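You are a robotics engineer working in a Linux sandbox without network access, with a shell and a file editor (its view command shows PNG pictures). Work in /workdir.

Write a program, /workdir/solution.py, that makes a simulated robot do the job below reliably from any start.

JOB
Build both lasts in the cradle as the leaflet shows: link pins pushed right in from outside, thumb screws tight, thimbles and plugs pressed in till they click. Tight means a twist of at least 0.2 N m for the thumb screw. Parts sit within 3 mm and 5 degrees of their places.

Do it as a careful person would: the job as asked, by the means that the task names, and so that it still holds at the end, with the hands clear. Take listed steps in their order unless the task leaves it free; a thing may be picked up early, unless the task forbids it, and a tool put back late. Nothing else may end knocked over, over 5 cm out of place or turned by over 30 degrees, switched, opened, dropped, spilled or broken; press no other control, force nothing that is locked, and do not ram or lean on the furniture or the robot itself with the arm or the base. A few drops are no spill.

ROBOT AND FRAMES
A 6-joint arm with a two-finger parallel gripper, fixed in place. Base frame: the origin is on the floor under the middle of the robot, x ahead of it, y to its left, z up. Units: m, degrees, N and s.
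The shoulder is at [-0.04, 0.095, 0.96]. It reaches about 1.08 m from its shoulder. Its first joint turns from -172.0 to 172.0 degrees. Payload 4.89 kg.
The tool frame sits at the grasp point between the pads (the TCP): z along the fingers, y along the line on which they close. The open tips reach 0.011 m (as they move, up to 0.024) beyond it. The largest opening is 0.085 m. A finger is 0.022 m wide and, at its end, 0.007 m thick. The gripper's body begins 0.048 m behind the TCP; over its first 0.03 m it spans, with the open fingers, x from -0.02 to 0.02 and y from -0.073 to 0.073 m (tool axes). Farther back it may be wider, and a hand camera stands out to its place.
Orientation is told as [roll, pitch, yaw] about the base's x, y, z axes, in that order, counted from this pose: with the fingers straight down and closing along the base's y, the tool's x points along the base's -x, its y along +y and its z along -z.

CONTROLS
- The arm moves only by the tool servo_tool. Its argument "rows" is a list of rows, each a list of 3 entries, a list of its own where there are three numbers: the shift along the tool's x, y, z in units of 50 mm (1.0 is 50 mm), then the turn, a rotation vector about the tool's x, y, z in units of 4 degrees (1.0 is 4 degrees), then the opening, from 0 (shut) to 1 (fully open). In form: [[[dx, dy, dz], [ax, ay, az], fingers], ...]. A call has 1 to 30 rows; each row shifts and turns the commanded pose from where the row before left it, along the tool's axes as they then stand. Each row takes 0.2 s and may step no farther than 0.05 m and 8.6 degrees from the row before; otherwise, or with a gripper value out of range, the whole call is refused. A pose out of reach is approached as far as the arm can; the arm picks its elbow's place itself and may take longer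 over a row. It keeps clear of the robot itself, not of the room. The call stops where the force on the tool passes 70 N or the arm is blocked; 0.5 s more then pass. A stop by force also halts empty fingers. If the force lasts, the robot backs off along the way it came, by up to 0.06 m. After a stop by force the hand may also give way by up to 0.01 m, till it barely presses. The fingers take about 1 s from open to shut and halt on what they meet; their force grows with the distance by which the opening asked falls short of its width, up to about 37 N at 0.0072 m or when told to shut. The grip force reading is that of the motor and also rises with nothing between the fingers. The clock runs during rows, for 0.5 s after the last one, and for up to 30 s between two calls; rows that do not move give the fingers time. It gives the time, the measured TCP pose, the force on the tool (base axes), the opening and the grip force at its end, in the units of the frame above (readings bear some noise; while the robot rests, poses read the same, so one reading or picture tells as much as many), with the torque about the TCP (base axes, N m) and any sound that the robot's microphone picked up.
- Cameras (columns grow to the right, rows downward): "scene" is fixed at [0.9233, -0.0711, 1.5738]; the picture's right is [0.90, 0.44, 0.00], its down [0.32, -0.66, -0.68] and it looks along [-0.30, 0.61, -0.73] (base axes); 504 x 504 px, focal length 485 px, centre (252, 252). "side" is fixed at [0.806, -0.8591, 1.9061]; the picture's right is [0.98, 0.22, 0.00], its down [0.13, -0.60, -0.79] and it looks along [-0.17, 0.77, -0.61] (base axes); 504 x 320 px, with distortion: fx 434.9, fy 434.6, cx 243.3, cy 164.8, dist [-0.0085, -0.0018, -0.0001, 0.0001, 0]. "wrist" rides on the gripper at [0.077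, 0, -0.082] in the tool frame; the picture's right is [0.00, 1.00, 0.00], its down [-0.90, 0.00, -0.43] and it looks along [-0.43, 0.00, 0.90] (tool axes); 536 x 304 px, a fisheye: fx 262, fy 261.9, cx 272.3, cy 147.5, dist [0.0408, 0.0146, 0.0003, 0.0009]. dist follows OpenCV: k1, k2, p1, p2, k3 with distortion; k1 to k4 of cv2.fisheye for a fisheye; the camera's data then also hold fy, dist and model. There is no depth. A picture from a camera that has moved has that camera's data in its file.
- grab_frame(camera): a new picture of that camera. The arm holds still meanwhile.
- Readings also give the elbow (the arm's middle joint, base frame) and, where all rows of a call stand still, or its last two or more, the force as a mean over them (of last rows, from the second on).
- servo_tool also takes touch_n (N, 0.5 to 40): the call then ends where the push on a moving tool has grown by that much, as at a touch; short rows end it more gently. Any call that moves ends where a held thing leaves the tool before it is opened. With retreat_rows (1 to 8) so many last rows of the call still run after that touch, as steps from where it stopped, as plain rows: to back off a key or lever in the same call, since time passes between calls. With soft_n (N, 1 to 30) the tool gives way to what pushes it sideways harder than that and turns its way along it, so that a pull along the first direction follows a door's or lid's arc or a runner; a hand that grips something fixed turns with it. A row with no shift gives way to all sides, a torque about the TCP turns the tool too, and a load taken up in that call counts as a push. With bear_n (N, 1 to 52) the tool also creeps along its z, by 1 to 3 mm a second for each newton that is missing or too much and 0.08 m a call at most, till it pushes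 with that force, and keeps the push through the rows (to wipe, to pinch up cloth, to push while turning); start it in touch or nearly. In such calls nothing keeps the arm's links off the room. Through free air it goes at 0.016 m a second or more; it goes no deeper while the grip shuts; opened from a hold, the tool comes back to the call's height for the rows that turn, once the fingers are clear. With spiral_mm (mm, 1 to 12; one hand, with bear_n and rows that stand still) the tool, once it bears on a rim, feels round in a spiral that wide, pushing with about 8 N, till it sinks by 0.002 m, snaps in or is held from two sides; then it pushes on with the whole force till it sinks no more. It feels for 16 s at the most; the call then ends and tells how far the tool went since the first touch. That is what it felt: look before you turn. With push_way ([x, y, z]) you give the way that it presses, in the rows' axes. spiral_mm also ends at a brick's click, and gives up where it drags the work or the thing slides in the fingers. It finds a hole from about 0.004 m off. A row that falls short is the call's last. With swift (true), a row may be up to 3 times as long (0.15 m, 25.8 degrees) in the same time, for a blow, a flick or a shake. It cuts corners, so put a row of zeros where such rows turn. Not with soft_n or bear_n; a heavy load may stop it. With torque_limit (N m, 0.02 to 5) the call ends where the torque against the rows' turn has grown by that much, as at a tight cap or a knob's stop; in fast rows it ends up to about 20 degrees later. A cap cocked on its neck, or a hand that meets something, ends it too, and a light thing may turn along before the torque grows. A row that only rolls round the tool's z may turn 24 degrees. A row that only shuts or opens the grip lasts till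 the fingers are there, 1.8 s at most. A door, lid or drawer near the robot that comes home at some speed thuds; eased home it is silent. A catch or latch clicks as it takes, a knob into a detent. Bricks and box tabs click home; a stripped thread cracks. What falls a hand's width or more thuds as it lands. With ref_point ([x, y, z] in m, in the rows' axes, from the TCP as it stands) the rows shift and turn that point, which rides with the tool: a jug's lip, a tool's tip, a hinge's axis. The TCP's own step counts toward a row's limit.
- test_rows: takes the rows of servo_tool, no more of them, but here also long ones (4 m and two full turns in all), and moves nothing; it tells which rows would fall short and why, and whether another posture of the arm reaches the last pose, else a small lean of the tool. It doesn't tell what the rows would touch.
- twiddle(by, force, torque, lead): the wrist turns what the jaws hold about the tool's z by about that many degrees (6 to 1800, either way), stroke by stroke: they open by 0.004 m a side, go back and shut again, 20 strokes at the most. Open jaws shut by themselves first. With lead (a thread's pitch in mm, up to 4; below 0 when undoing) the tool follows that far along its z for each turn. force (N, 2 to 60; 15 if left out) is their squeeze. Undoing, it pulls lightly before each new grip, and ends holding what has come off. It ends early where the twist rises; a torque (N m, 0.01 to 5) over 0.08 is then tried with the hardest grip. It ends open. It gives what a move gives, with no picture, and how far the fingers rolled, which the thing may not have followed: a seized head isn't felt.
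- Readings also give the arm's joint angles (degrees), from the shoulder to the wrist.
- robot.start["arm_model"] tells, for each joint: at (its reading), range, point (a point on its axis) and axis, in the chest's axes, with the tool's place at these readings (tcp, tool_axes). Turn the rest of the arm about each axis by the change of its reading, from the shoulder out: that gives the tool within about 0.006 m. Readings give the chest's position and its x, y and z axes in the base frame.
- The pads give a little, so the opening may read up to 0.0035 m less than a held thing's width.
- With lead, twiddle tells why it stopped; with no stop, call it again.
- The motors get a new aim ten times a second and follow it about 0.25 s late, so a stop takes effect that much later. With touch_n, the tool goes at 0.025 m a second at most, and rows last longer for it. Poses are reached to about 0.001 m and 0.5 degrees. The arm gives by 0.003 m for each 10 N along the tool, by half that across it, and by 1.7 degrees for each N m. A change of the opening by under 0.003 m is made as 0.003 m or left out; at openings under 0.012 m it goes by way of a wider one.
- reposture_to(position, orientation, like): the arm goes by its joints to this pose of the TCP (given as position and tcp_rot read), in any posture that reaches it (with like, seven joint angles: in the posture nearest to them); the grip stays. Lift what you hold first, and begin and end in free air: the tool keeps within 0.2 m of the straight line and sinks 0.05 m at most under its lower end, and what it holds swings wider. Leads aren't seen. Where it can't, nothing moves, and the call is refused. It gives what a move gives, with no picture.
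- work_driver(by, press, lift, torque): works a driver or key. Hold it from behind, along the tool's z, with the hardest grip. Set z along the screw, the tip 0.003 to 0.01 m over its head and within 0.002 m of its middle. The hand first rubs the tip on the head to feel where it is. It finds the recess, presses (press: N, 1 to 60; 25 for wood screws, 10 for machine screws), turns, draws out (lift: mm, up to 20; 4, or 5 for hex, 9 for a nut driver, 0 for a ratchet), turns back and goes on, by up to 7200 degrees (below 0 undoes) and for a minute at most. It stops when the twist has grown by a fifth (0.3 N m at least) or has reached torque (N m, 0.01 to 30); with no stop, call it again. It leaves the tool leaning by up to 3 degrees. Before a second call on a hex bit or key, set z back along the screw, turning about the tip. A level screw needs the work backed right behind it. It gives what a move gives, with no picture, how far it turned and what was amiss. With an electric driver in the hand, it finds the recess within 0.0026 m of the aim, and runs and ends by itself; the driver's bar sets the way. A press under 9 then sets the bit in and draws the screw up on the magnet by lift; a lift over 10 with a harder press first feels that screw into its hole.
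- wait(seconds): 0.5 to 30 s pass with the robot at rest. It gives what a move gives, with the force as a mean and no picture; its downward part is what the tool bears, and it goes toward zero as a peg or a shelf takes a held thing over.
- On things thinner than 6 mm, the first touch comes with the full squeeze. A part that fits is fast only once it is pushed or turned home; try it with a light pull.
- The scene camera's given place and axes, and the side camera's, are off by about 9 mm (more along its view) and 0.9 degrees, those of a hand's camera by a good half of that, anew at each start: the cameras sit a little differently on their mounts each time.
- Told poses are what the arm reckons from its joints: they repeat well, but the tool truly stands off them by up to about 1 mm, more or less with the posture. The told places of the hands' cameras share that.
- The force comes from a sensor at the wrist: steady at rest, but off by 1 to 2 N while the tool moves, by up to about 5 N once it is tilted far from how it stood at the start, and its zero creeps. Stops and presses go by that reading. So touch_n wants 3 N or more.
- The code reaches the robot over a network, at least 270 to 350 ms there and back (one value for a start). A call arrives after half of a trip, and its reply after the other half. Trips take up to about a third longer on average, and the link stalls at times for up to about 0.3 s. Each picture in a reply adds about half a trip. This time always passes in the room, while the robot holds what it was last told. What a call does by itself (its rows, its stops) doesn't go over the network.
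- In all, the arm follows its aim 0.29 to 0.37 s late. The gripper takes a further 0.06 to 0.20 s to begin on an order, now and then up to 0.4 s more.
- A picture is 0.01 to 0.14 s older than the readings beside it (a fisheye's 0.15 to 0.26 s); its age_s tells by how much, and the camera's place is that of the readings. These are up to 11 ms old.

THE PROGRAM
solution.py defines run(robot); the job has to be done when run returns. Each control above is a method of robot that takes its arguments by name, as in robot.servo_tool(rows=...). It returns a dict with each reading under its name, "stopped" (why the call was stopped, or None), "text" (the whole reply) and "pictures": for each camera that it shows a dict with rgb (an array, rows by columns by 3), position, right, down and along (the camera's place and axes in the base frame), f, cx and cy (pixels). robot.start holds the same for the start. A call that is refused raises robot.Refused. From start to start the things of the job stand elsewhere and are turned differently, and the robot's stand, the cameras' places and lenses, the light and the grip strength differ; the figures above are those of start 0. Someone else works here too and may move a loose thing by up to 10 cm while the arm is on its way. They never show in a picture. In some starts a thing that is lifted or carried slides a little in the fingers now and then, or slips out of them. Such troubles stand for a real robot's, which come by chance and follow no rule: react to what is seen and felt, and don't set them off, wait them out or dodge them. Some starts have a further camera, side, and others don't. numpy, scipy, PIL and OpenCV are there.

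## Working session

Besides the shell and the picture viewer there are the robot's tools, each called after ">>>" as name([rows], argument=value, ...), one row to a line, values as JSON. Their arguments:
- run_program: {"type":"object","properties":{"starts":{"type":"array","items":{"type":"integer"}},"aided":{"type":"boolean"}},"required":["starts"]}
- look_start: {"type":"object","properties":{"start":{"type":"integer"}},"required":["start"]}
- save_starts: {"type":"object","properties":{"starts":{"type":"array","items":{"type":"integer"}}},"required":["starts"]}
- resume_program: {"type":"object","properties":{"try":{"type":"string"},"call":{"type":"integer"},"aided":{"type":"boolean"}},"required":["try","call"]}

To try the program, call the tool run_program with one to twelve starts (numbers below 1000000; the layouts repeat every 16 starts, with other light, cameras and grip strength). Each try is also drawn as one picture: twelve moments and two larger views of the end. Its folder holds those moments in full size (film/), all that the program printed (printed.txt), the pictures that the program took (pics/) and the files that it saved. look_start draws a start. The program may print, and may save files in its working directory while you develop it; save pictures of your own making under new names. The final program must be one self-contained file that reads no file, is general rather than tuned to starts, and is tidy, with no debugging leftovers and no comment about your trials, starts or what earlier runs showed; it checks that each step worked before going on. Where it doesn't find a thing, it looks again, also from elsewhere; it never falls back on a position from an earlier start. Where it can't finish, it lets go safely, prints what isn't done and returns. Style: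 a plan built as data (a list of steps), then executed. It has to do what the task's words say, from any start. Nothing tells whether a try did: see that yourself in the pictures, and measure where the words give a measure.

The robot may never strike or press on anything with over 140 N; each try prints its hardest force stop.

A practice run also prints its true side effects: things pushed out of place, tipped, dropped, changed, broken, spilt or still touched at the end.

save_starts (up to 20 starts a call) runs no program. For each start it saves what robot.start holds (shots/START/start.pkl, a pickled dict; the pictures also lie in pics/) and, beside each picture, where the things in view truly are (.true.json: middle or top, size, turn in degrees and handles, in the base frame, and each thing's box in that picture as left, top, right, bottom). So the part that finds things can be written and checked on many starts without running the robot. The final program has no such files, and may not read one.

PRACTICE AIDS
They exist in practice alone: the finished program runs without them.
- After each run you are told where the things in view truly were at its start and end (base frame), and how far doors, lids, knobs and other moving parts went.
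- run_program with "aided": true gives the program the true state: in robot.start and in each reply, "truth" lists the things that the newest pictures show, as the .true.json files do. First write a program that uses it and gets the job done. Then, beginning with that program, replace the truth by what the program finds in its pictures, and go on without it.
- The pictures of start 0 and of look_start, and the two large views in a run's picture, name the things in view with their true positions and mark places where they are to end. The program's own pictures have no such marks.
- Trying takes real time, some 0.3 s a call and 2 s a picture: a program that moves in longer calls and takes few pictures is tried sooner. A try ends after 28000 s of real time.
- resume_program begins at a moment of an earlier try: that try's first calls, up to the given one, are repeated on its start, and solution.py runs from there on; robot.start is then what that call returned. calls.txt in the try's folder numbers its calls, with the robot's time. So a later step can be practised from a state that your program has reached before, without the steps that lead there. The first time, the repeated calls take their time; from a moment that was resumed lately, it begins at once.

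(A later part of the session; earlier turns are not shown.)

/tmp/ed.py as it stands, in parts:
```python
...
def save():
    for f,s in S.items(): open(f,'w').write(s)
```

View /workdir/runs/040_start87/film.png

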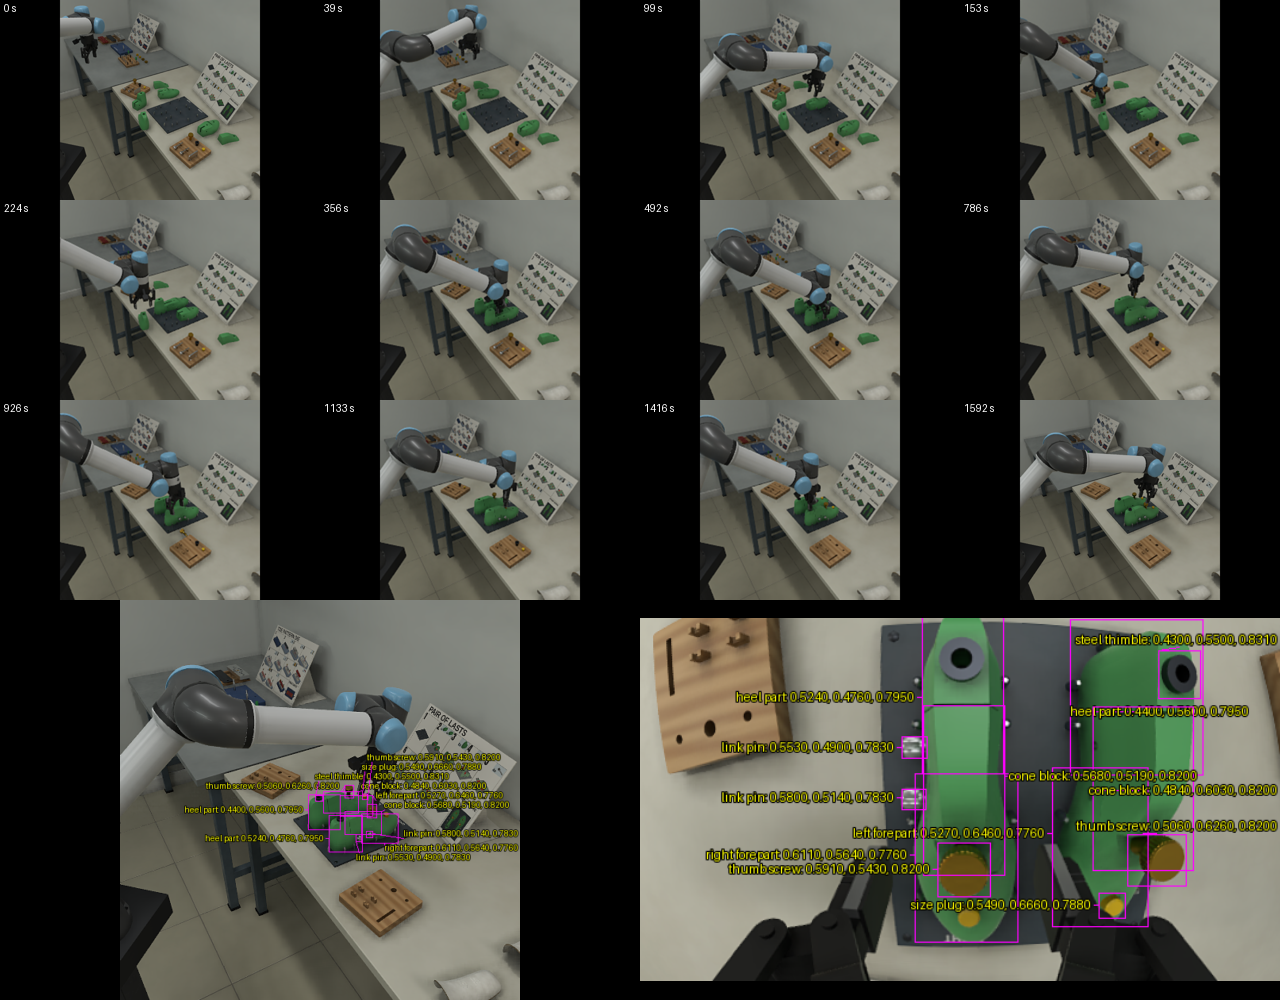

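```bash
cd /workdir; python - <<'EOF'
from PIL import Image, ImageDraw
import glob
ims=[]
for s in range(77,89):
    f=sorted(glob.glob(f'runs/040_start{s}/pics/*_wrist.png'))
    m=Image.open(f[-1]).convert('RGB').crop((130,0,480,290)); ImageDraw.Draw(m).text((4,4),str(s),fill=(255,0,0)); ims.append(m)
w,h=ims[0].size; o=Image.new('RGB',(w*4,h*3))
for i,m in enumerate(ims): o.paste(m,((i%4)*w,(i//4)*h))
o.save('/tmp/ends.png')
f=sorted(glob.glob('runs/040_start83/pics/*_wrist.png'))
a,b=[Image.open(f[k]).convert('RGB') for k in (-12,-11)]
o=Image.new('RGB',(1072,304)); o.paste(a,(0,0)); o.paste(b,(536,0)); o.save('/tmp/e83.png')
EOF
```

```text
(no output)
```

View /tmp/ends.png

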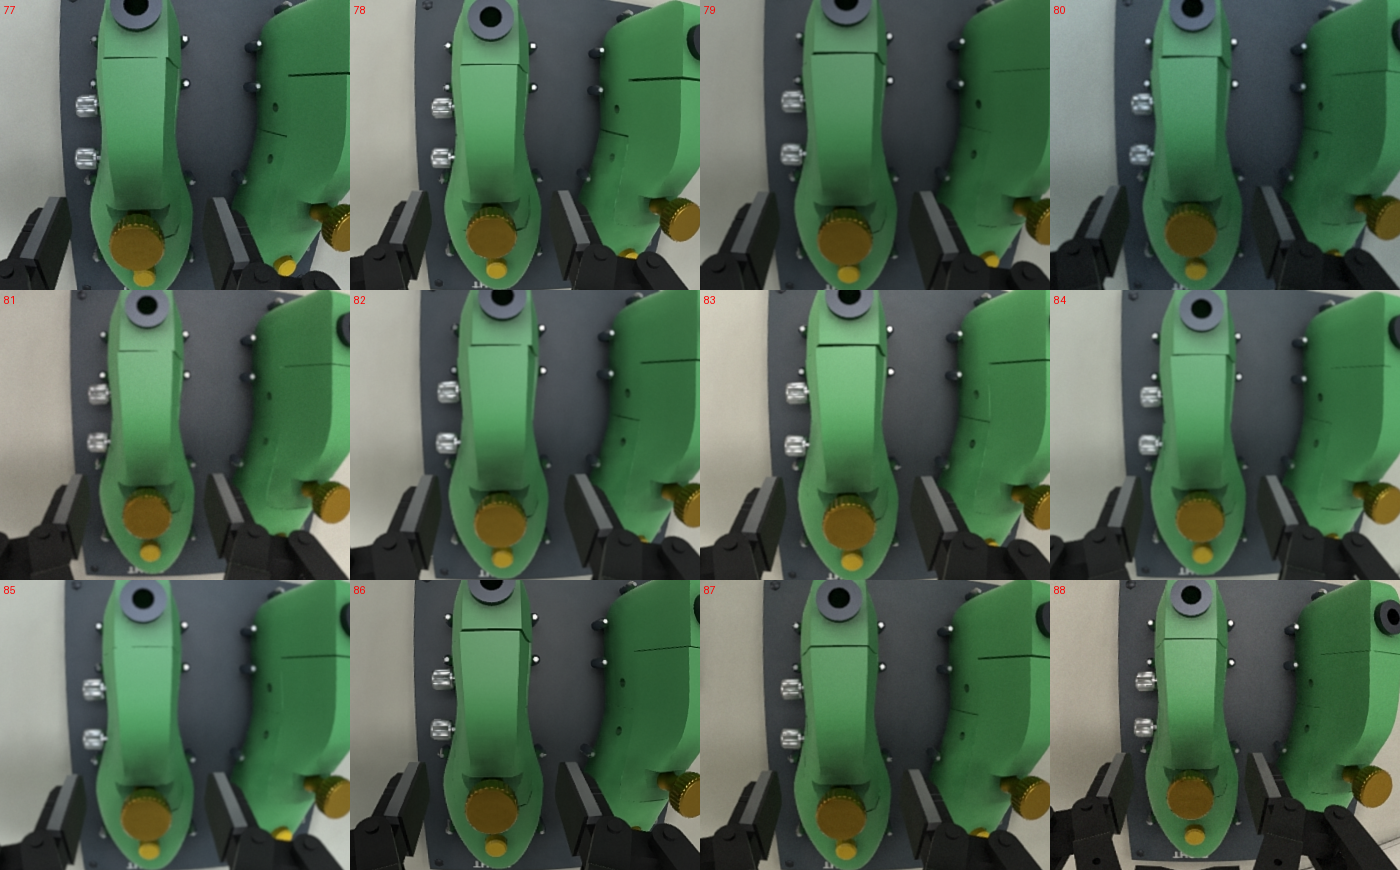

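View /tmp/e83.png

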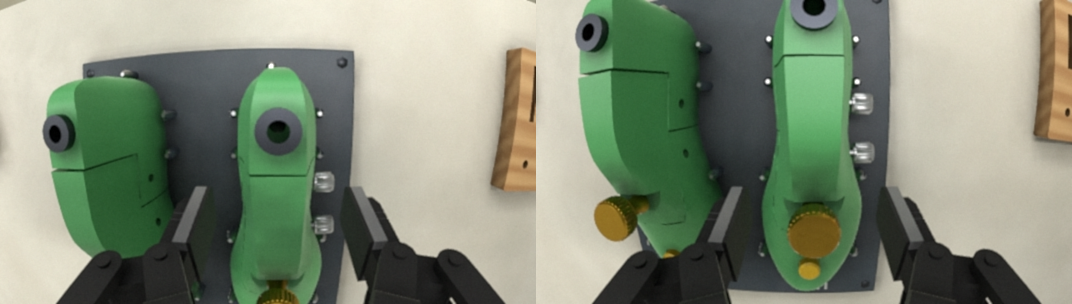

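>>> run_program(starts=[89,90,91,92,93,94,95,96,97,98,99,100], aided=false)

```text
start 89: the program ran to its end; ended at 1417 s after 435 calls; force stops 0; side effects: none; picture: runs/041_start89/film.png
truly, at the start (base frame, m): left forepart middle [0.444, 0.706, 0.768], turned 42.0 degrees; heel part middle [0.296, 0.554, 0.787], turned 27.0 degrees; cone block middle [0.354, 0.806, 0.763], turned 34.0 degrees; link plate middle [0.242, 0.626, 0.772], turned 53.0 degrees; link pin middle [0.161, 0.678, 0.774], turned -37.0 degrees; link pin middle [0.198, 0.65, 0.774], turned -37.0 degrees; right forepart middle [0.726, 0.409, 0.768], turned 47.0 degrees; heel part middle [0.623, 0.313, 0.787], turned -136.0 degrees; cone block middle [0.815, 0.294, 0.763], turned 72.0 degrees; link plate middle [0.716, 0.084, 0.772], turned 47.0 degrees; link pin middle [0.64, 0.144, 0.774], turned -43.0 degrees; link pin middle [0.674, 0.113, 0.774], turned -43.0 degrees; thumb screw middle [0.212, 0.742, 0.774], turned -37.0 degrees; steel thimble middle [0.25, 0.714, 0.764], turned -37.0 degrees; size plug middle [0.286, 0.687, 0.763], turned -37.0 degrees; thumb screw middle [0.698, 0.203, 0.774], turned -43.0 degrees
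truly, at the end (base frame, m): left forepart middle [0.527, 0.575, 0.776], turned 45.0 degrees; heel part middle [0.44, 0.489, 0.795], turned 45.0 degrees; cone block middle [0.483, 0.532, 0.82], turned 44.0 degrees; link plate middle [0.473, 0.523, 0.792], turned 45.0 degrees; link pin middle [0.478, 0.544, 0.783], turned -134.0 degrees; link pin middle [0.454, 0.517, 0.783], turned -137.0 degrees; right forepart middle [0.611, 0.491, 0.776], turned 45.0 degrees; heel part middle [0.524, 0.404, 0.795], turned 45.0 degrees; cone block middle [0.569, 0.447, 0.82], turned 45.0 degrees; link plate middle [0.558, 0.437, 0.792], turned 45.0 degrees; link pin middle [0.552, 0.418, 0.783], turned 47.0 degrees; link pin middle [0.579, 0.442, 0.783], turned 44.0 degrees; thumb screw middle [0.506, 0.555, 0.82], turned -68.0 degrees; steel thimble middle [0.43, 0.48, 0.831], turned -45.0 degrees; size plug middle [0.55, 0.594, 0.788], turned -46.0 degrees; thumb screw middle [0.591, 0.47, 0.82], turned -68.0 degrees
Both lasts are built.

start 90: the program ran to its end; ended at 1356 s after 445 calls; force stops 0; side effects: none; picture: runs/041_start90/film.png
truly, at the start (base frame, m): left forepart middle [0.479, 0.717, 0.768], turned 49.0 degrees; heel part middle [0.367, 0.607, 0.787], turned 48.0 degrees; cone block middle [0.374, 0.844, 0.763], turned 78.0 degrees; link plate middle [0.27, 0.661, 0.772], turned 57.0 degrees; link pin middle [0.185, 0.708, 0.774], turned -33.0 degrees; link pin middle [0.224, 0.683, 0.774], turned -33.0 degrees; right forepart middle [0.768, 0.474, 0.768], turned 44.0 degrees; heel part middle [0.625, 0.308, 0.787], turned -133.0 degrees; cone block middle [0.881, 0.416, 0.763], turned 43.0 degrees; link plate middle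 [0.751, 0.132, 0.772], turned 34.0 degrees; link pin middle [0.691, 0.208, 0.774], turned -56.0 degrees; link pin middle [0.717, 0.17, 0.774], turned -56.0 degrees; thumb screw middle [0.232, 0.775, 0.774], turned -33.0 degrees; steel thimble middle [0.271, 0.75, 0.764], turned -33.0 degrees; size plug middle [0.309, 0.726, 0.763], turned -33.0 degrees; thumb screw middle [0.76, 0.252, 0.774], turned -56.0 degrees
truly, at the end (base frame, m): left forepart middle [0.562, 0.61, 0.776], turned 46.0 degrees; heel part middle [0.475, 0.524, 0.795], turned 46.0 degrees; cone block middle [0.518, 0.567, 0.82], turned 46.0 degrees; link plate middle [0.508, 0.558, 0.792], turned 45.0 degrees; link pin middle [0.513, 0.578, 0.783], turned -133.0 degrees; link pin middle [0.488, 0.552, 0.783], turned -136.0 degrees; right forepart middle [0.645, 0.528, 0.776], turned 45.0 degrees; heel part middle [0.559, 0.44, 0.795], turned 45.0 degrees; cone block middle [0.604, 0.483, 0.82], turned 46.0 degrees; link plate middle [0.593, 0.474, 0.792], turned 46.0 degrees; link pin middle [0.587, 0.454, 0.783], turned 46.0 degrees; link pin middle [0.614, 0.478, 0.783], turned 44.0 degrees; thumb screw middle [0.541, 0.59, 0.82], turned -67.0 degrees; steel thimble middle [0.466, 0.514, 0.831], turned -44.0 degrees; size plug middle [0.584, 0.63, 0.788], turned -45.0 degrees; thumb screw middle [0.626, 0.506, 0.82], turned -68.0 degrees
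Both lasts are built.

start 91: the program ran to its end; ended at 1361 s after 435 calls; force stops 0; side effects: none; picture: runs/041_start91/film.png
truly, at the start (base frame, m): left forepart middle [0.466, 0.784, 0.768], turned 49.0 degrees; heel part middle [0.381, 0.534, 0.787], turned -32.0 degrees; cone block middle [0.48, 0.959, 0.763], turned 72.0 degrees; link plate middle [0.34, 0.627, 0.772], turned 45.0 degrees; link pin middle [0.267, 0.69, 0.774], turned -45.0 degrees; link pin middle [0.299, 0.658, 0.774], turned -45.0 degrees; right forepart middle [0.751, 0.494, 0.768], turned 48.0 degrees; heel part middle [0.629, 0.359, 0.787], turned 34.0 degrees; cone block middle [0.852, 0.361, 0.763], turned 42.0 degrees; link plate middle [0.742, 0.196, 0.772], turned 47.0 degrees; link pin middle [0.667, 0.257, 0.774], turned -43.0 degrees; link pin middle [0.7, 0.225, 0.774], turned -43.0 degrees; thumb screw middle [0.326, 0.747, 0.774], turned -45.0 degrees; steel thimble middle [0.36, 0.714, 0.764], turned -45.0 degrees; size plug middle [0.392, 0.682, 0.763], turned -45.0 degrees; thumb screw middle [0.725, 0.315, 0.774], turned -43.0 degrees
truly, at the end (base frame, m): left forepart middle [0.562, 0.682, 0.776], turned 45.0 degrees; heel part middle [0.474, 0.595, 0.795], turned 45.0 degrees; cone block middle [0.518, 0.639, 0.82], turned 46.0 degrees; link plate middle [0.508, 0.629, 0.792], turned 45.0 degrees; link pin middle [0.512, 0.65, 0.783], turned -134.0 degrees; link pin middle [0.488, 0.624, 0.783], turned -136.0 degrees; right forepart middle [0.646, 0.598, 0.776], turned 45.0 degrees; heel part middle [0.559, 0.511, 0.795], turned 45.0 degrees; cone block middle [0.604, 0.553, 0.82], turned 46.0 degrees; link plate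 middle [0.594, 0.544, 0.792], turned 45.0 degrees; link pin middle [0.587, 0.525, 0.783], turned 46.0 degrees; link pin middle [0.615, 0.549, 0.783], turned 44.0 degrees; thumb screw middle [0.541, 0.662, 0.82], turned -69.0 degrees; steel thimble middle [0.465, 0.586, 0.831], turned -44.0 degrees; size plug middle [0.585, 0.701, 0.788], turned -45.0 degrees; thumb screw middle [0.626, 0.577, 0.82], turned -68.0 degrees
Both lasts are built.

start 92: the program ran to its end; ended at 1325 s after 437 calls; force stops 0; side effects: none; picture: runs/041_start92/film.png
truly, at the start (base frame, m): left forepart middle [0.317, 0.45, 0.768], turned -41.0 degrees; heel part middle [0.367, 0.645, 0.787], turned 42.0 degrees; cone block middle [0.312, 0.856, 0.763], turned 42.0 degrees; link plate middle [0.191, 0.705, 0.772], turned 48.0 degrees; link pin middle [0.115, 0.765, 0.774], turned -42.0 degrees; link pin middle [0.149, 0.734, 0.774], turned -42.0 degrees; right forepart middle [0.696, 0.444, 0.768], turned 53.0 degrees; heel part middle [0.509, 0.292, 0.787], turned 41.0 degrees; cone block middle [0.781, 0.353, 0.763], turned 83.0 degrees; link plate middle [0.743, 0.122, 0.772], turned 55.0 degrees; link pin middle [0.66, 0.172, 0.774], turned -35.0 degrees; link pin middle [0.698, 0.146, 0.774], turned -35.0 degrees; thumb screw middle [0.172, 0.824, 0.774], turned -42.0 degrees; steel thimble middle [0.207, 0.793, 0.764], turned -42.0 degrees; size plug middle [0.24, 0.762, 0.763], turned -42.0 degrees; thumb screw middle [0.709, 0.238, 0.774], turned -35.0 degrees
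truly, at the end (base frame, m): left forepart middle [0.492, 0.611, 0.776], turned 46.0 degrees; heel part middle [0.404, 0.524, 0.795], turned 45.0 degrees; cone block middle [0.449, 0.568, 0.82], turned 46.0 degrees; link plate middle [0.438, 0.558, 0.792], turned 45.0 degrees; link pin middle [0.443, 0.578, 0.783], turned -132.0 degrees; link pin middle [0.418, 0.552, 0.783], turned -137.0 degrees; right forepart middle [0.575, 0.527, 0.776], turned 45.0 degrees; heel part middle [0.489, 0.44, 0.795], turned 45.0 degrees; cone block middle [0.533, 0.482, 0.82], turned 46.0 degrees; link plate middle [0.522, 0.473, 0.792], turned 45.0 degrees; link pin middle [0.517, 0.454, 0.783], turned 46.0 degrees; link pin middle [0.544, 0.478, 0.783], turned 44.0 degrees; thumb screw middle [0.471, 0.591, 0.82], turned -67.0 degrees; steel thimble middle [0.395, 0.515, 0.831], turned -46.0 degrees; size plug middle [0.514, 0.631, 0.788], turned -43.0 degrees; thumb screw middle [0.555, 0.506, 0.82], turned -107.0 degrees
Both lasts are built.

start 93: the program ran to its end; ended at 1480 s after 459 calls; force stops 0; side effects: none; picture: runs/041_start93/film.png
truly, at the start (base frame, m): left forepart middle [0.49, 0.691, 0.768], turned 45.0 degrees; heel part middle [0.358, 0.579, 0.787], turned 43.0 degrees; cone block middle [0.428, 0.796, 0.763], turned 57.0 degrees; link plate middle [0.262, 0.661, 0.772], turned 40.0 degrees; link pin middle [0.194, 0.73, 0.774], turned -50.0 degrees; link pin middle [0.224, 0.695, 0.774], turned -50.0 degrees; right forepart middle [0.798, 0.395, 0.768], turned 50.0 degrees; heel part middle [0.502, 0.351, 0.787], turned -49.0 degrees; cone block middle [0.898, 0.284, 0.763], turned 22.0 degrees; link plate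 middle [0.791, 0.084, 0.772], turned 32.0 degrees; link pin middle [0.734, 0.163, 0.774], turned -58.0 degrees; link pin middle [0.758, 0.124, 0.774], turned -58.0 degrees; thumb screw middle [0.258, 0.781, 0.774], turned -50.0 degrees; steel thimble middle [0.288, 0.745, 0.764], turned -50.0 degrees; size plug middle [0.318, 0.711, 0.763], turned -50.0 degrees; thumb screw middle [0.805, 0.204, 0.774], turned -58.0 degrees
truly, at the end (base frame, m): left forepart middle [0.598, 0.575, 0.776], turned 46.0 degrees; heel part middle [0.51, 0.489, 0.795], turned 45.0 degrees; cone block middle [0.554, 0.531, 0.82], turned 46.0 degrees; link plate middle [0.544, 0.522, 0.792], turned 45.0 degrees; link pin middle [0.549, 0.543, 0.783], turned -134.0 degrees; link pin middle [0.524, 0.517, 0.783], turned -137.0 degrees; right forepart middle [0.681, 0.492, 0.776], turned 46.0 degrees; heel part middle [0.595, 0.404, 0.795], turned 45.0 degrees; cone block middle [0.639, 0.447, 0.82], turned 46.0 degrees; link plate middle [0.629, 0.437, 0.792], turned 45.0 degrees; link pin middle [0.623, 0.418, 0.783], turned 46.0 degrees; link pin middle [0.65, 0.442, 0.783], turned 45.0 degrees; thumb screw middle [0.577, 0.555, 0.82], turned -47.0 degrees; steel thimble middle [0.501, 0.479, 0.831], turned -45.0 degrees; size plug middle [0.62, 0.595, 0.788], turned -45.0 degrees; thumb screw middle [0.661, 0.47, 0.82], turned -68.0 degrees
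Trouble: the fingers did not close on the cone block
Both lasts are built.

start 94: the program ran to its end; ended at 1341 s after 432 calls; force stops 0; side effects: none; picture: runs/041_start94/film.png
truly, at the start (base frame, m): left forepart middle [0.344, 0.815, 0.768], turned 50.0 degrees; heel part middle [0.196, 0.654, 0.787], turned 49.0 degrees; cone block middle [0.225, 0.886, 0.763], turned 19.0 degrees; link plate middle [0.079, 0.755, 0.772], turned 40.0 degrees; link pin middle [0.011, 0.824, 0.774], turned -50.0 degrees; link pin middle [0.041, 0.789, 0.774], turned -50.0 degrees; right forepart middle [0.628, 0.505, 0.768], turned 39.0 degrees; heel part middle [0.316, 0.439, 0.787], turned 137.0 degrees; cone block middle [0.71, 0.434, 0.763], turned 46.0 degrees; link plate middle [0.622, 0.221, 0.772], turned 38.0 degrees; link pin middle [0.557, 0.294, 0.774], turned -52.0 degrees; link pin middle [0.585, 0.257, 0.774], turned -52.0 degrees; thumb screw middle [0.076, 0.875, 0.774], turned -50.0 degrees; steel thimble middle [0.106, 0.839, 0.764], turned -50.0 degrees; size plug middle [0.135, 0.805, 0.763], turned -50.0 degrees; thumb screw middle [0.624, 0.342, 0.774], turned -52.0 degrees
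truly, at the end (base frame, m): left forepart middle [0.422, 0.681, 0.776], turned 45.0 degrees; heel part middle [0.334, 0.595, 0.795], turned 45.0 degrees; cone block middle [0.378, 0.638, 0.82], turned 45.0 degrees; link plate middle [0.368, 0.629, 0.792], turned 45.0 degrees; link pin middle [0.372, 0.65, 0.783], turned -133.0 degrees; link pin middle [0.348, 0.623, 0.783], turned -136.0 degrees; right forepart middle [0.505, 0.597, 0.776], turned 45.0 degrees; heel part middle [0.418, 0.511, 0.795], turned 44.0 degrees; cone block middle [0.463, 0.553, 0.82], turned 46.0 degrees; link plate middle [0.452, 0.544, 0.792], turned 45.0 degrees; link pin middle [0.446, 0.524, 0.783], turned 45.0 degrees; link pin middle [0.474, 0.548, 0.783], turned 44.0 degrees; thumb screw middle [0.4, 0.661, 0.82], turned -67.0 degrees; steel thimble middle [0.324, 0.586, 0.831], turned -45.0 degrees; size plug middle [0.444, 0.701, 0.788], turned -45.0 degrees; thumb screw middle [0.485, 0.576, 0.82], turned -66.0 degrees
Both lasts are built.

start 95: the program ran to its end; ended at 1566 s after 493 calls; force stops 0; side effects: none; picture: runs/041_start95/film.png
truly, at the start (base frame, m): left forepart middle [0.405, 0.825, 0.768], turned 39.0 degrees; heel part middle [0.321, 0.524, 0.787], turned -61.0 degrees; cone block middle [0.292, 0.87, 0.763], turned 51.0 degrees; link plate middle [0.182, 0.72, 0.772], turned 52.0 degrees; link pin middle [0.102, 0.774, 0.774], turned -38.0 degrees; link pin middle [0.138, 0.746, 0.774], turned -38.0 degrees; right forepart middle [0.668, 0.464, 0.768], turned 43.0 degrees; heel part middle [0.452, 0.4, 0.787], turned -30.0 degrees; cone block middle [0.801, 0.398, 0.763], turned 9.0 degrees; link plate middle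 [0.71, 0.197, 0.772], turned 54.0 degrees; link pin middle [0.627, 0.248, 0.774], turned -36.0 degrees; link pin middle [0.665, 0.221, 0.774], turned -36.0 degrees; thumb screw middle [0.155, 0.837, 0.774], turned -38.0 degrees; steel thimble middle [0.191, 0.808, 0.764], turned -38.0 degrees; size plug middle [0.227, 0.78, 0.763], turned -38.0 degrees; thumb screw middle [0.677, 0.313, 0.774], turned -36.0 degrees
truly, at the end (base frame, m): left forepart middle [0.492, 0.682, 0.776], turned 45.0 degrees; heel part middle [0.405, 0.596, 0.795], turned 44.0 degrees; cone block middle [0.448, 0.639, 0.82], turned 45.0 degrees; link plate middle [0.438, 0.629, 0.792], turned 44.0 degrees; link pin middle [0.443, 0.65, 0.783], turned -133.0 degrees; link pin middle [0.419, 0.623, 0.783], turned -137.0 degrees; right forepart middle [0.575, 0.599, 0.776], turned 45.0 degrees; heel part middle [0.489, 0.511, 0.795], turned 45.0 degrees; cone block middle [0.533, 0.554, 0.82], turned 46.0 degrees; link plate middle [0.522, 0.544, 0.792], turned 45.0 degrees; link pin middle [0.517, 0.525, 0.783], turned 46.0 degrees; link pin middle [0.543, 0.549, 0.783], turned 44.0 degrees; thumb screw middle [0.471, 0.662, 0.82], turned -73.0 degrees; steel thimble middle [0.395, 0.586, 0.831], turned -45.0 degrees; size plug middle [0.515, 0.702, 0.788], turned -45.0 degrees; thumb screw middle [0.555, 0.577, 0.82], turned -68.0 degrees
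Trouble: the arm did not get to where it was sent (stopped in row 18: the held thing left the tool; the commanded pose is now the measured one)
Both lasts are built.

start 96: the program ran to its end; ended at 1452 s after 472 calls; force stops 0; side effects: none; picture: runs/041_start96/film.png
truly, at the start (base frame, m): left forepart middle [0.4, 0.735, 0.768], turned 54.0 degrees; heel part middle [0.326, 0.596, 0.787], turned -124.0 degrees; cone block middle [0.487, 0.946, 0.763], turned 17.0 degrees; link plate middle [0.229, 0.708, 0.772], turned 46.0 degrees; link pin middle [0.155, 0.77, 0.774], turned -44.0 degrees; link pin middle [0.188, 0.738, 0.774], turned -44.0 degrees; right forepart middle [0.72, 0.463, 0.768], turned 48.0 degrees; heel part middle [0.393, 0.495, 0.787], turned -26.0 degrees; cone block middle [0.913, 0.476, 0.763], turned 29.0 degrees; link plate middle [0.807, 0.213, 0.772], turned 55.0 degrees; link pin middle [0.724, 0.263, 0.774], turned -35.0 degrees; link pin middle [0.761, 0.237, 0.774], turned -35.0 degrees; thumb screw middle [0.214, 0.827, 0.774], turned -44.0 degrees; steel thimble middle [0.247, 0.795, 0.764], turned -44.0 degrees; size plug middle [0.28, 0.763, 0.763], turned -44.0 degrees; thumb screw middle [0.774, 0.329, 0.774], turned -35.0 degrees
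truly, at the end (base frame, m): left forepart middle [0.563, 0.682, 0.776], turned 45.0 degrees; heel part middle [0.476, 0.595, 0.795], turned 45.0 degrees; cone block middle [0.519, 0.638, 0.82], turned 46.0 degrees; link plate middle [0.509, 0.629, 0.792], turned 45.0 degrees; link pin middle [0.514, 0.65, 0.783], turned -133.0 degrees; link pin middle [0.489, 0.623, 0.783], turned -136.0 degrees; right forepart middle [0.646, 0.598, 0.776], turned 46.0 degrees; heel part middle [0.56, 0.51, 0.795], turned 45.0 degrees; cone block middle [0.604, 0.553, 0.82], turned 46.0 degrees; link plate middle [0.594, 0.544, 0.792], turned 45.0 degrees; link pin middle [0.588, 0.524, 0.783], turned 46.0 degrees; link pin middle [0.615, 0.548, 0.783], turned 45.0 degrees; thumb screw middle [0.542, 0.662, 0.82], turned -67.0 degrees; steel thimble middle [0.466, 0.585, 0.831], turned -45.0 degrees; size plug middle [0.586, 0.701, 0.788], turned -45.0 degrees; thumb screw middle [0.626, 0.577, 0.82], turned -70.0 degrees
Trouble: the right forepart is not where it was
Both lasts are built.

start 97: the program ran to its end; ended at 1472 s after 479 calls; force stops 0; side effects: none; picture: runs/041_start97/film.png
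truly, at the start (base frame, m): left forepart middle [0.365, 0.751, 0.768], turned 54.0 degrees; heel part middle [0.228, 0.633, 0.787], turned 48.0 degrees; cone block middle [0.265, 0.864, 0.763], turned 69.0 degrees; link plate middle [0.14, 0.673, 0.772], turned 43.0 degrees; link pin middle [0.068, 0.738, 0.774], turned -47.0 degrees; link pin middle [0.1, 0.705, 0.774], turned -47.0 degrees; right forepart middle [0.65, 0.451, 0.768], turned 53.0 degrees; heel part middle [0.533, 0.324, 0.787], turned 30.0 degrees; cone block middle [0.79, 0.401, 0.763], turned 55.0 degrees; link plate middle [0.718, 0.164, 0.772], turned 56.0 degrees; link pin middle [0.634, 0.212, 0.774], turned -34.0 degrees; link pin middle [0.672, 0.186, 0.774], turned -34.0 degrees; thumb screw middle [0.13, 0.793, 0.774], turned -47.0 degrees; steel thimble middle [0.162, 0.759, 0.764], turned -47.0 degrees; size plug middle [0.193, 0.726, 0.763], turned -47.0 degrees; thumb screw middle [0.682, 0.279, 0.774], turned -34.0 degrees
truly, at the end (base frame, m): left forepart middle [0.457, 0.646, 0.776], turned 45.0 degrees; heel part middle [0.369, 0.56, 0.795], turned 46.0 degrees; cone block middle [0.414, 0.603, 0.82], turned 46.0 degrees; link plate middle [0.403, 0.594, 0.792], turned 46.0 degrees; link pin middle [0.407, 0.614, 0.783], turned -133.0 degrees; link pin middle [0.383, 0.588, 0.783], turned -136.0 degrees; right forepart middle [0.54, 0.562, 0.776], turned 45.0 degrees; heel part middle [0.454, 0.475, 0.795], turned 46.0 degrees; cone block middle [0.497, 0.517, 0.82], turned 46.0 degrees; link plate middle [0.487, 0.508, 0.792], turned 45.0 degrees; link pin middle [0.482, 0.489, 0.783], turned 47.0 degrees; link pin middle [0.508, 0.513, 0.783], turned 44.0 degrees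; thumb screw middle [0.435, 0.626, 0.82], turned -68.0 degrees; steel thimble middle [0.36, 0.55, 0.831], turned -47.0 degrees; size plug middle [0.479, 0.666, 0.788], turned -44.0 degrees; thumb screw middle [0.52, 0.541, 0.82], turned -68.0 degrees
Trouble: the fingers met something on their way to the right forepart
Trouble: the heel part is not where it was
Both lasts are built.

start 98: the program ran to its end; ended at 1724 s after 571 calls; force stops 0; side effects: none; picture: runs/041_start98/film.png
truly, at the start (base frame, m): left forepart middle [0.521, 0.71, 0.768], turned 58.0 degrees; heel part middle [0.39, 0.597, 0.787], turned 43.0 degrees; cone block middle [0.495, 0.856, 0.763], turned 45.0 degrees; link plate middle [0.257, 0.643, 0.772], turned 43.0 degrees; link pin middle [0.186, 0.709, 0.774], turned -47.0 degrees; link pin middle [0.217, 0.675, 0.774], turned -47.0 degrees; right forepart middle [0.77, 0.374, 0.768], turned 38.0 degrees; heel part middle [0.395, 0.443, 0.787], turned 157.0 degrees; cone block middle [0.918, 0.336, 0.763], turned 56.0 degrees; link plate middle [0.822, 0.115, 0.772], turned 43.0 degrees; link pin middle [0.751, 0.181, 0.774], turned -47.0 degrees; link pin middle [0.782, 0.147, 0.774], turned -47.0 degrees; thumb screw middle [0.248, 0.763, 0.774], turned -47.0 degrees; steel thimble middle [0.28, 0.728, 0.764], turned -47.0 degrees; size plug middle [0.311, 0.695, 0.763], turned -47.0 degrees; thumb screw middle [0.813, 0.235, 0.774], turned -47.0 degrees
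truly, at the end (base frame, m): left forepart middle [0.598, 0.575, 0.776], turned 45.0 degrees; heel part middle [0.51, 0.489, 0.795], turned 44.0 degrees; cone block middle [0.553, 0.532, 0.82], turned 44.0 degrees; link plate middle [0.543, 0.523, 0.792], turned 44.0 degrees; link pin middle [0.548, 0.544, 0.783], turned -133.0 degrees; link pin middle [0.524, 0.517, 0.783], turned -137.0 degrees; right forepart middle [0.682, 0.492, 0.776], turned 45.0 degrees; heel part middle [0.595, 0.405, 0.795], turned 44.0 degrees; cone block middle [0.639, 0.448, 0.82], turned 46.0 degrees; link plate middle [0.629, 0.438, 0.792], turned 45.0 degrees; link pin middle [0.623, 0.418, 0.783], turned 45.0 degrees; link pin middle [0.65, 0.443, 0.783], turned 44.0 degrees; thumb screw middle [0.577, 0.555, 0.82], turned -68.0 degrees; steel thimble middle [0.5, 0.48, 0.831], turned -32.0 degrees; size plug middle [0.62, 0.595, 0.788], turned -44.0 degrees; thumb screw middle [0.662, 0.471, 0.82], turned -66.0 degrees
Trouble: the link pin does not go in
Trouble: the arm did not get to where it was sent (stopped in row 5: the held thing left the tool; the commanded pose is now the measured one)
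Trouble: the fingers did not close on the cone block
Both lasts are built.

start 99: the program ran to its end; ended at 1601 s after 519 calls; force stops 0; side effects: none; picture: runs/041_start99/film.png
truly, at the start (base frame, m): left forepart middle [0.444, 0.772, 0.768], turned 51.0 degrees; heel part middle [0.368, 0.636, 0.787], turned 33.0 degrees; cone block middle [0.371, 0.842, 0.763], turned 52.0 degrees; link plate middle [0.216, 0.718, 0.772], turned 41.0 degrees; link pin middle [0.147, 0.786, 0.774], turned -49.0 degrees; link pin middle [0.177, 0.751, 0.774], turned -49.0 degrees; right forepart middle [0.719, 0.439, 0.768], turned 46.0 degrees; heel part middle [0.591, 0.336, 0.787], turned 154.0 degrees; cone block middle [0.891, 0.496, 0.763], turned 32.0 degrees; link plate middle [0.759, 0.174, 0.772], turned 65.0 degrees; link pin middle [0.668, 0.208, 0.774], turned -25.0 degrees; link pin middle [0.71, 0.189, 0.774], turned -25.0 degrees; thumb screw middle [0.21, 0.838, 0.774], turned -49.0 degrees; steel thimble middle [0.241, 0.803, 0.764], turned -49.0 degrees; size plug middle [0.271, 0.769, 0.763], turned -49.0 degrees; thumb screw middle [0.705, 0.282, 0.774], turned -25.0 degrees
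truly, at the end (base frame, m): left forepart middle [0.527, 0.646, 0.776], turned 45.0 degrees; heel part middle [0.439, 0.56, 0.795], turned 45.0 degrees; cone block middle [0.483, 0.602, 0.82], turned 45.0 degrees; link plate middle [0.472, 0.593, 0.792], turned 45.0 degrees; link pin middle [0.477, 0.614, 0.783], turned -134.0 degrees; link pin middle [0.453, 0.588, 0.783], turned -136.0 degrees; right forepart middle [0.611, 0.563, 0.776], turned 45.0 degrees; heel part middle [0.524, 0.475, 0.795], turned 45.0 degrees; cone block middle [0.568, 0.518, 0.82], turned 46.0 degrees; link plate middle [0.558, 0.509, 0.792], turned 44.0 degrees; link pin middle [0.552, 0.489, 0.783], turned 46.0 degrees; link pin middle [0.579, 0.513, 0.783], turned 44.0 degrees; thumb screw middle [0.505, 0.626, 0.82], turned -94.0 degrees; steel thimble middle [0.43, 0.55, 0.831], turned -46.0 degrees; size plug middle [0.549, 0.665, 0.788], turned -45.0 degrees; thumb screw middle [0.591, 0.541, 0.82], turned 78.0 degrees
Trouble: the heel part is not where it was
Trouble: the arm did not get to where it was sent (stopped in row 5: the held thing left the tool; the commanded pose is now the measured one)
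Trouble: the arm did not get to where it was sent (stopped in row 5: the held thing left the tool; the commanded pose is now the measured one)
Both lasts are built.

start 100: the program ran to its end; ended at 1748 s after 556 calls; force stops 0; side effects: none; picture: runs/041_start100/film.png
truly, at the start (base frame, m): left forepart middle [0.399, 0.784, 0.768], turned 43.0 degrees; heel part middle [0.293, 0.684, 0.787], turned 54.0 degrees; cone block middle [0.3, 0.888, 0.763], turned 49.0 degrees; link plate middle [0.189, 0.723, 0.772], turned 40.0 degrees; link pin middle [0.122, 0.792, 0.774], turned -50.0 degrees; link pin middle [0.152, 0.757, 0.774], turned -50.0 degrees; right forepart middle [0.677, 0.496, 0.768], turned 36.0 degrees; heel part middle [0.387, 0.435, 0.787], turned -52.0 degrees; cone block middle [0.822, 0.443, 0.763], turned 72.0 degrees; link plate middle [0.675, 0.203, 0.772], turned 25.0 degrees; link pin middle [0.628, 0.288, 0.774], turned -65.0 degrees; link pin middle [0.647, 0.247, 0.774], turned -65.0 degrees; thumb screw middle [0.187, 0.843, 0.774], turned -50.0 degrees; steel thimble middle [0.217, 0.807, 0.764], turned -50.0 degrees; size plug middle [0.246, 0.772, 0.763], turned -50.0 degrees; thumb screw middle [0.704, 0.32, 0.774], turned -65.0 degrees
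truly, at the end (base frame, m): left forepart middle [0.491, 0.682, 0.776], turned 46.0 degrees; heel part middle [0.404, 0.595, 0.795], turned 45.0 degrees; cone block middle [0.448, 0.638, 0.82], turned 46.0 degrees; link plate middle [0.438, 0.629, 0.792], turned 45.0 degrees; link pin middle [0.442, 0.65, 0.783], turned -134.0 degrees; link pin middle [0.418, 0.623, 0.783], turned -136.0 degrees; right forepart middle [0.574, 0.599, 0.776], turned 46.0 degrees; heel part middle [0.488, 0.511, 0.795], turned 44.0 degrees; cone block middle [0.533, 0.553, 0.82], turned 46.0 degrees; link plate middle [0.523, 0.544, 0.792], turned 45.0 degrees; link pin middle [0.517, 0.524, 0.783], turned 46.0 degrees; link pin middle [0.544, 0.548, 0.783], turned 45.0 degrees; thumb screw middle [0.47, 0.662, 0.82], turned 33.0 degrees; steel thimble middle [0.395, 0.586, 0.831], turned -44.0 degrees; size plug middle [0.514, 0.701, 0.788], turned -54.0 degrees; thumb screw middle [0.555, 0.577, 0.82], turned -74.0 degrees
Trouble: the left forepart is not where it was
Trouble: the arm did not get to where it was sent (stopped in row 10: the held thing left the tool; the commanded pose is now the measured one)
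Trouble: the arm did not get to where it was sent (stopped in row 19: the held thing left the tool; the commanded pose is now the measured one)
Trouble: the arm did not get to where it was sent (stopped in row 20: the held thing left the tool; the commanded pose is now the measured one)
Both lasts are built.
```

```bash
cd /workdir; python - <<'EOF'
from PIL import Image, ImageDraw
import glob
ims=[]
for s in range(89,101):
    f=sorted(glob.glob(f'runs/041_start{s}/pics/*_wrist.png'))
    m=Image.open(f[-1]).convert('RGB').crop((130,0,480,290)); ImageDraw.Draw(m).text((4,4),str(s),fill=(255,0,0)); ims.append(m)
w,h=ims[0].size; o=Image.new('RGB',(w*4,h*3))
for i,m in enumerate(ims): o.paste(m,((i%4)*w,(i//4)*h))
o.save('/tmp/ends.png')
EOF
cmp solution.py runs/041_start100/solution.py && cmp solution.py runs/040_start77/solution.py && echo same
cat runs/040_start*/printed.txt runs/041_start*/printed.txt | sed 's/stopped in row [0-9]*//' | sort | uniq -c
echo; grep -l "left the tool" runs/04[01]_start*/printed.txt | wc -l
grep -nE "#|\"\"\"" solution.py | grep -iE "trial|start [0-9]|earlier|\brun [0-9]|debug|todo|practi" ; grep -nE "^import|^from" solution.py
```

```text
same
     24 Both lasts are built.
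     14 Trouble: the arm did not get to where it was sent (: the held thing left the tool; the commanded pose is now the measured one)
      4 Trouble: the fingers did not close on the cone block
      1 Trouble: the fingers met something on their way to the right forepart
      2 Trouble: the heel part is not where it was
      1 Trouble: the left forepart is not where it was
      1 Trouble: the link pin does not go in
      3 Trouble: the right forepart is not where it was

8
1277:    slack: float = 6      # how much earlier it may get there if it has slid in the fingers
6:import contextlib
7:import copy
8:import functools
9:import itertools
10:import math
11:import re
12:from collections import Counter
13:from dataclasses import dataclass
15:import cv2
16:import numpy as np
17:from scipy.spatial import ConvexHull
18:from scipy.spatial.transform import Rotation
```

View /tmp/ends.png

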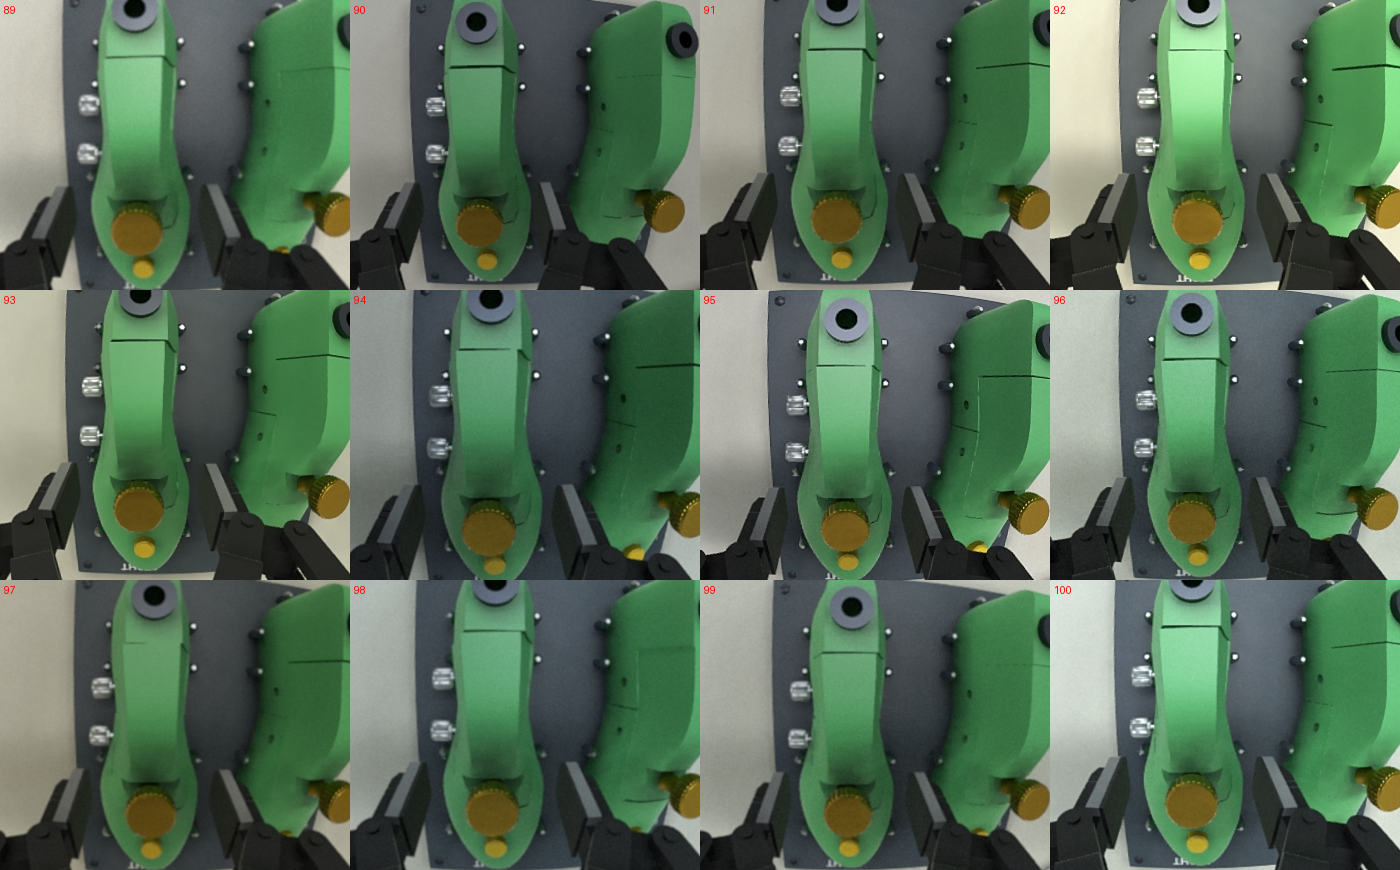

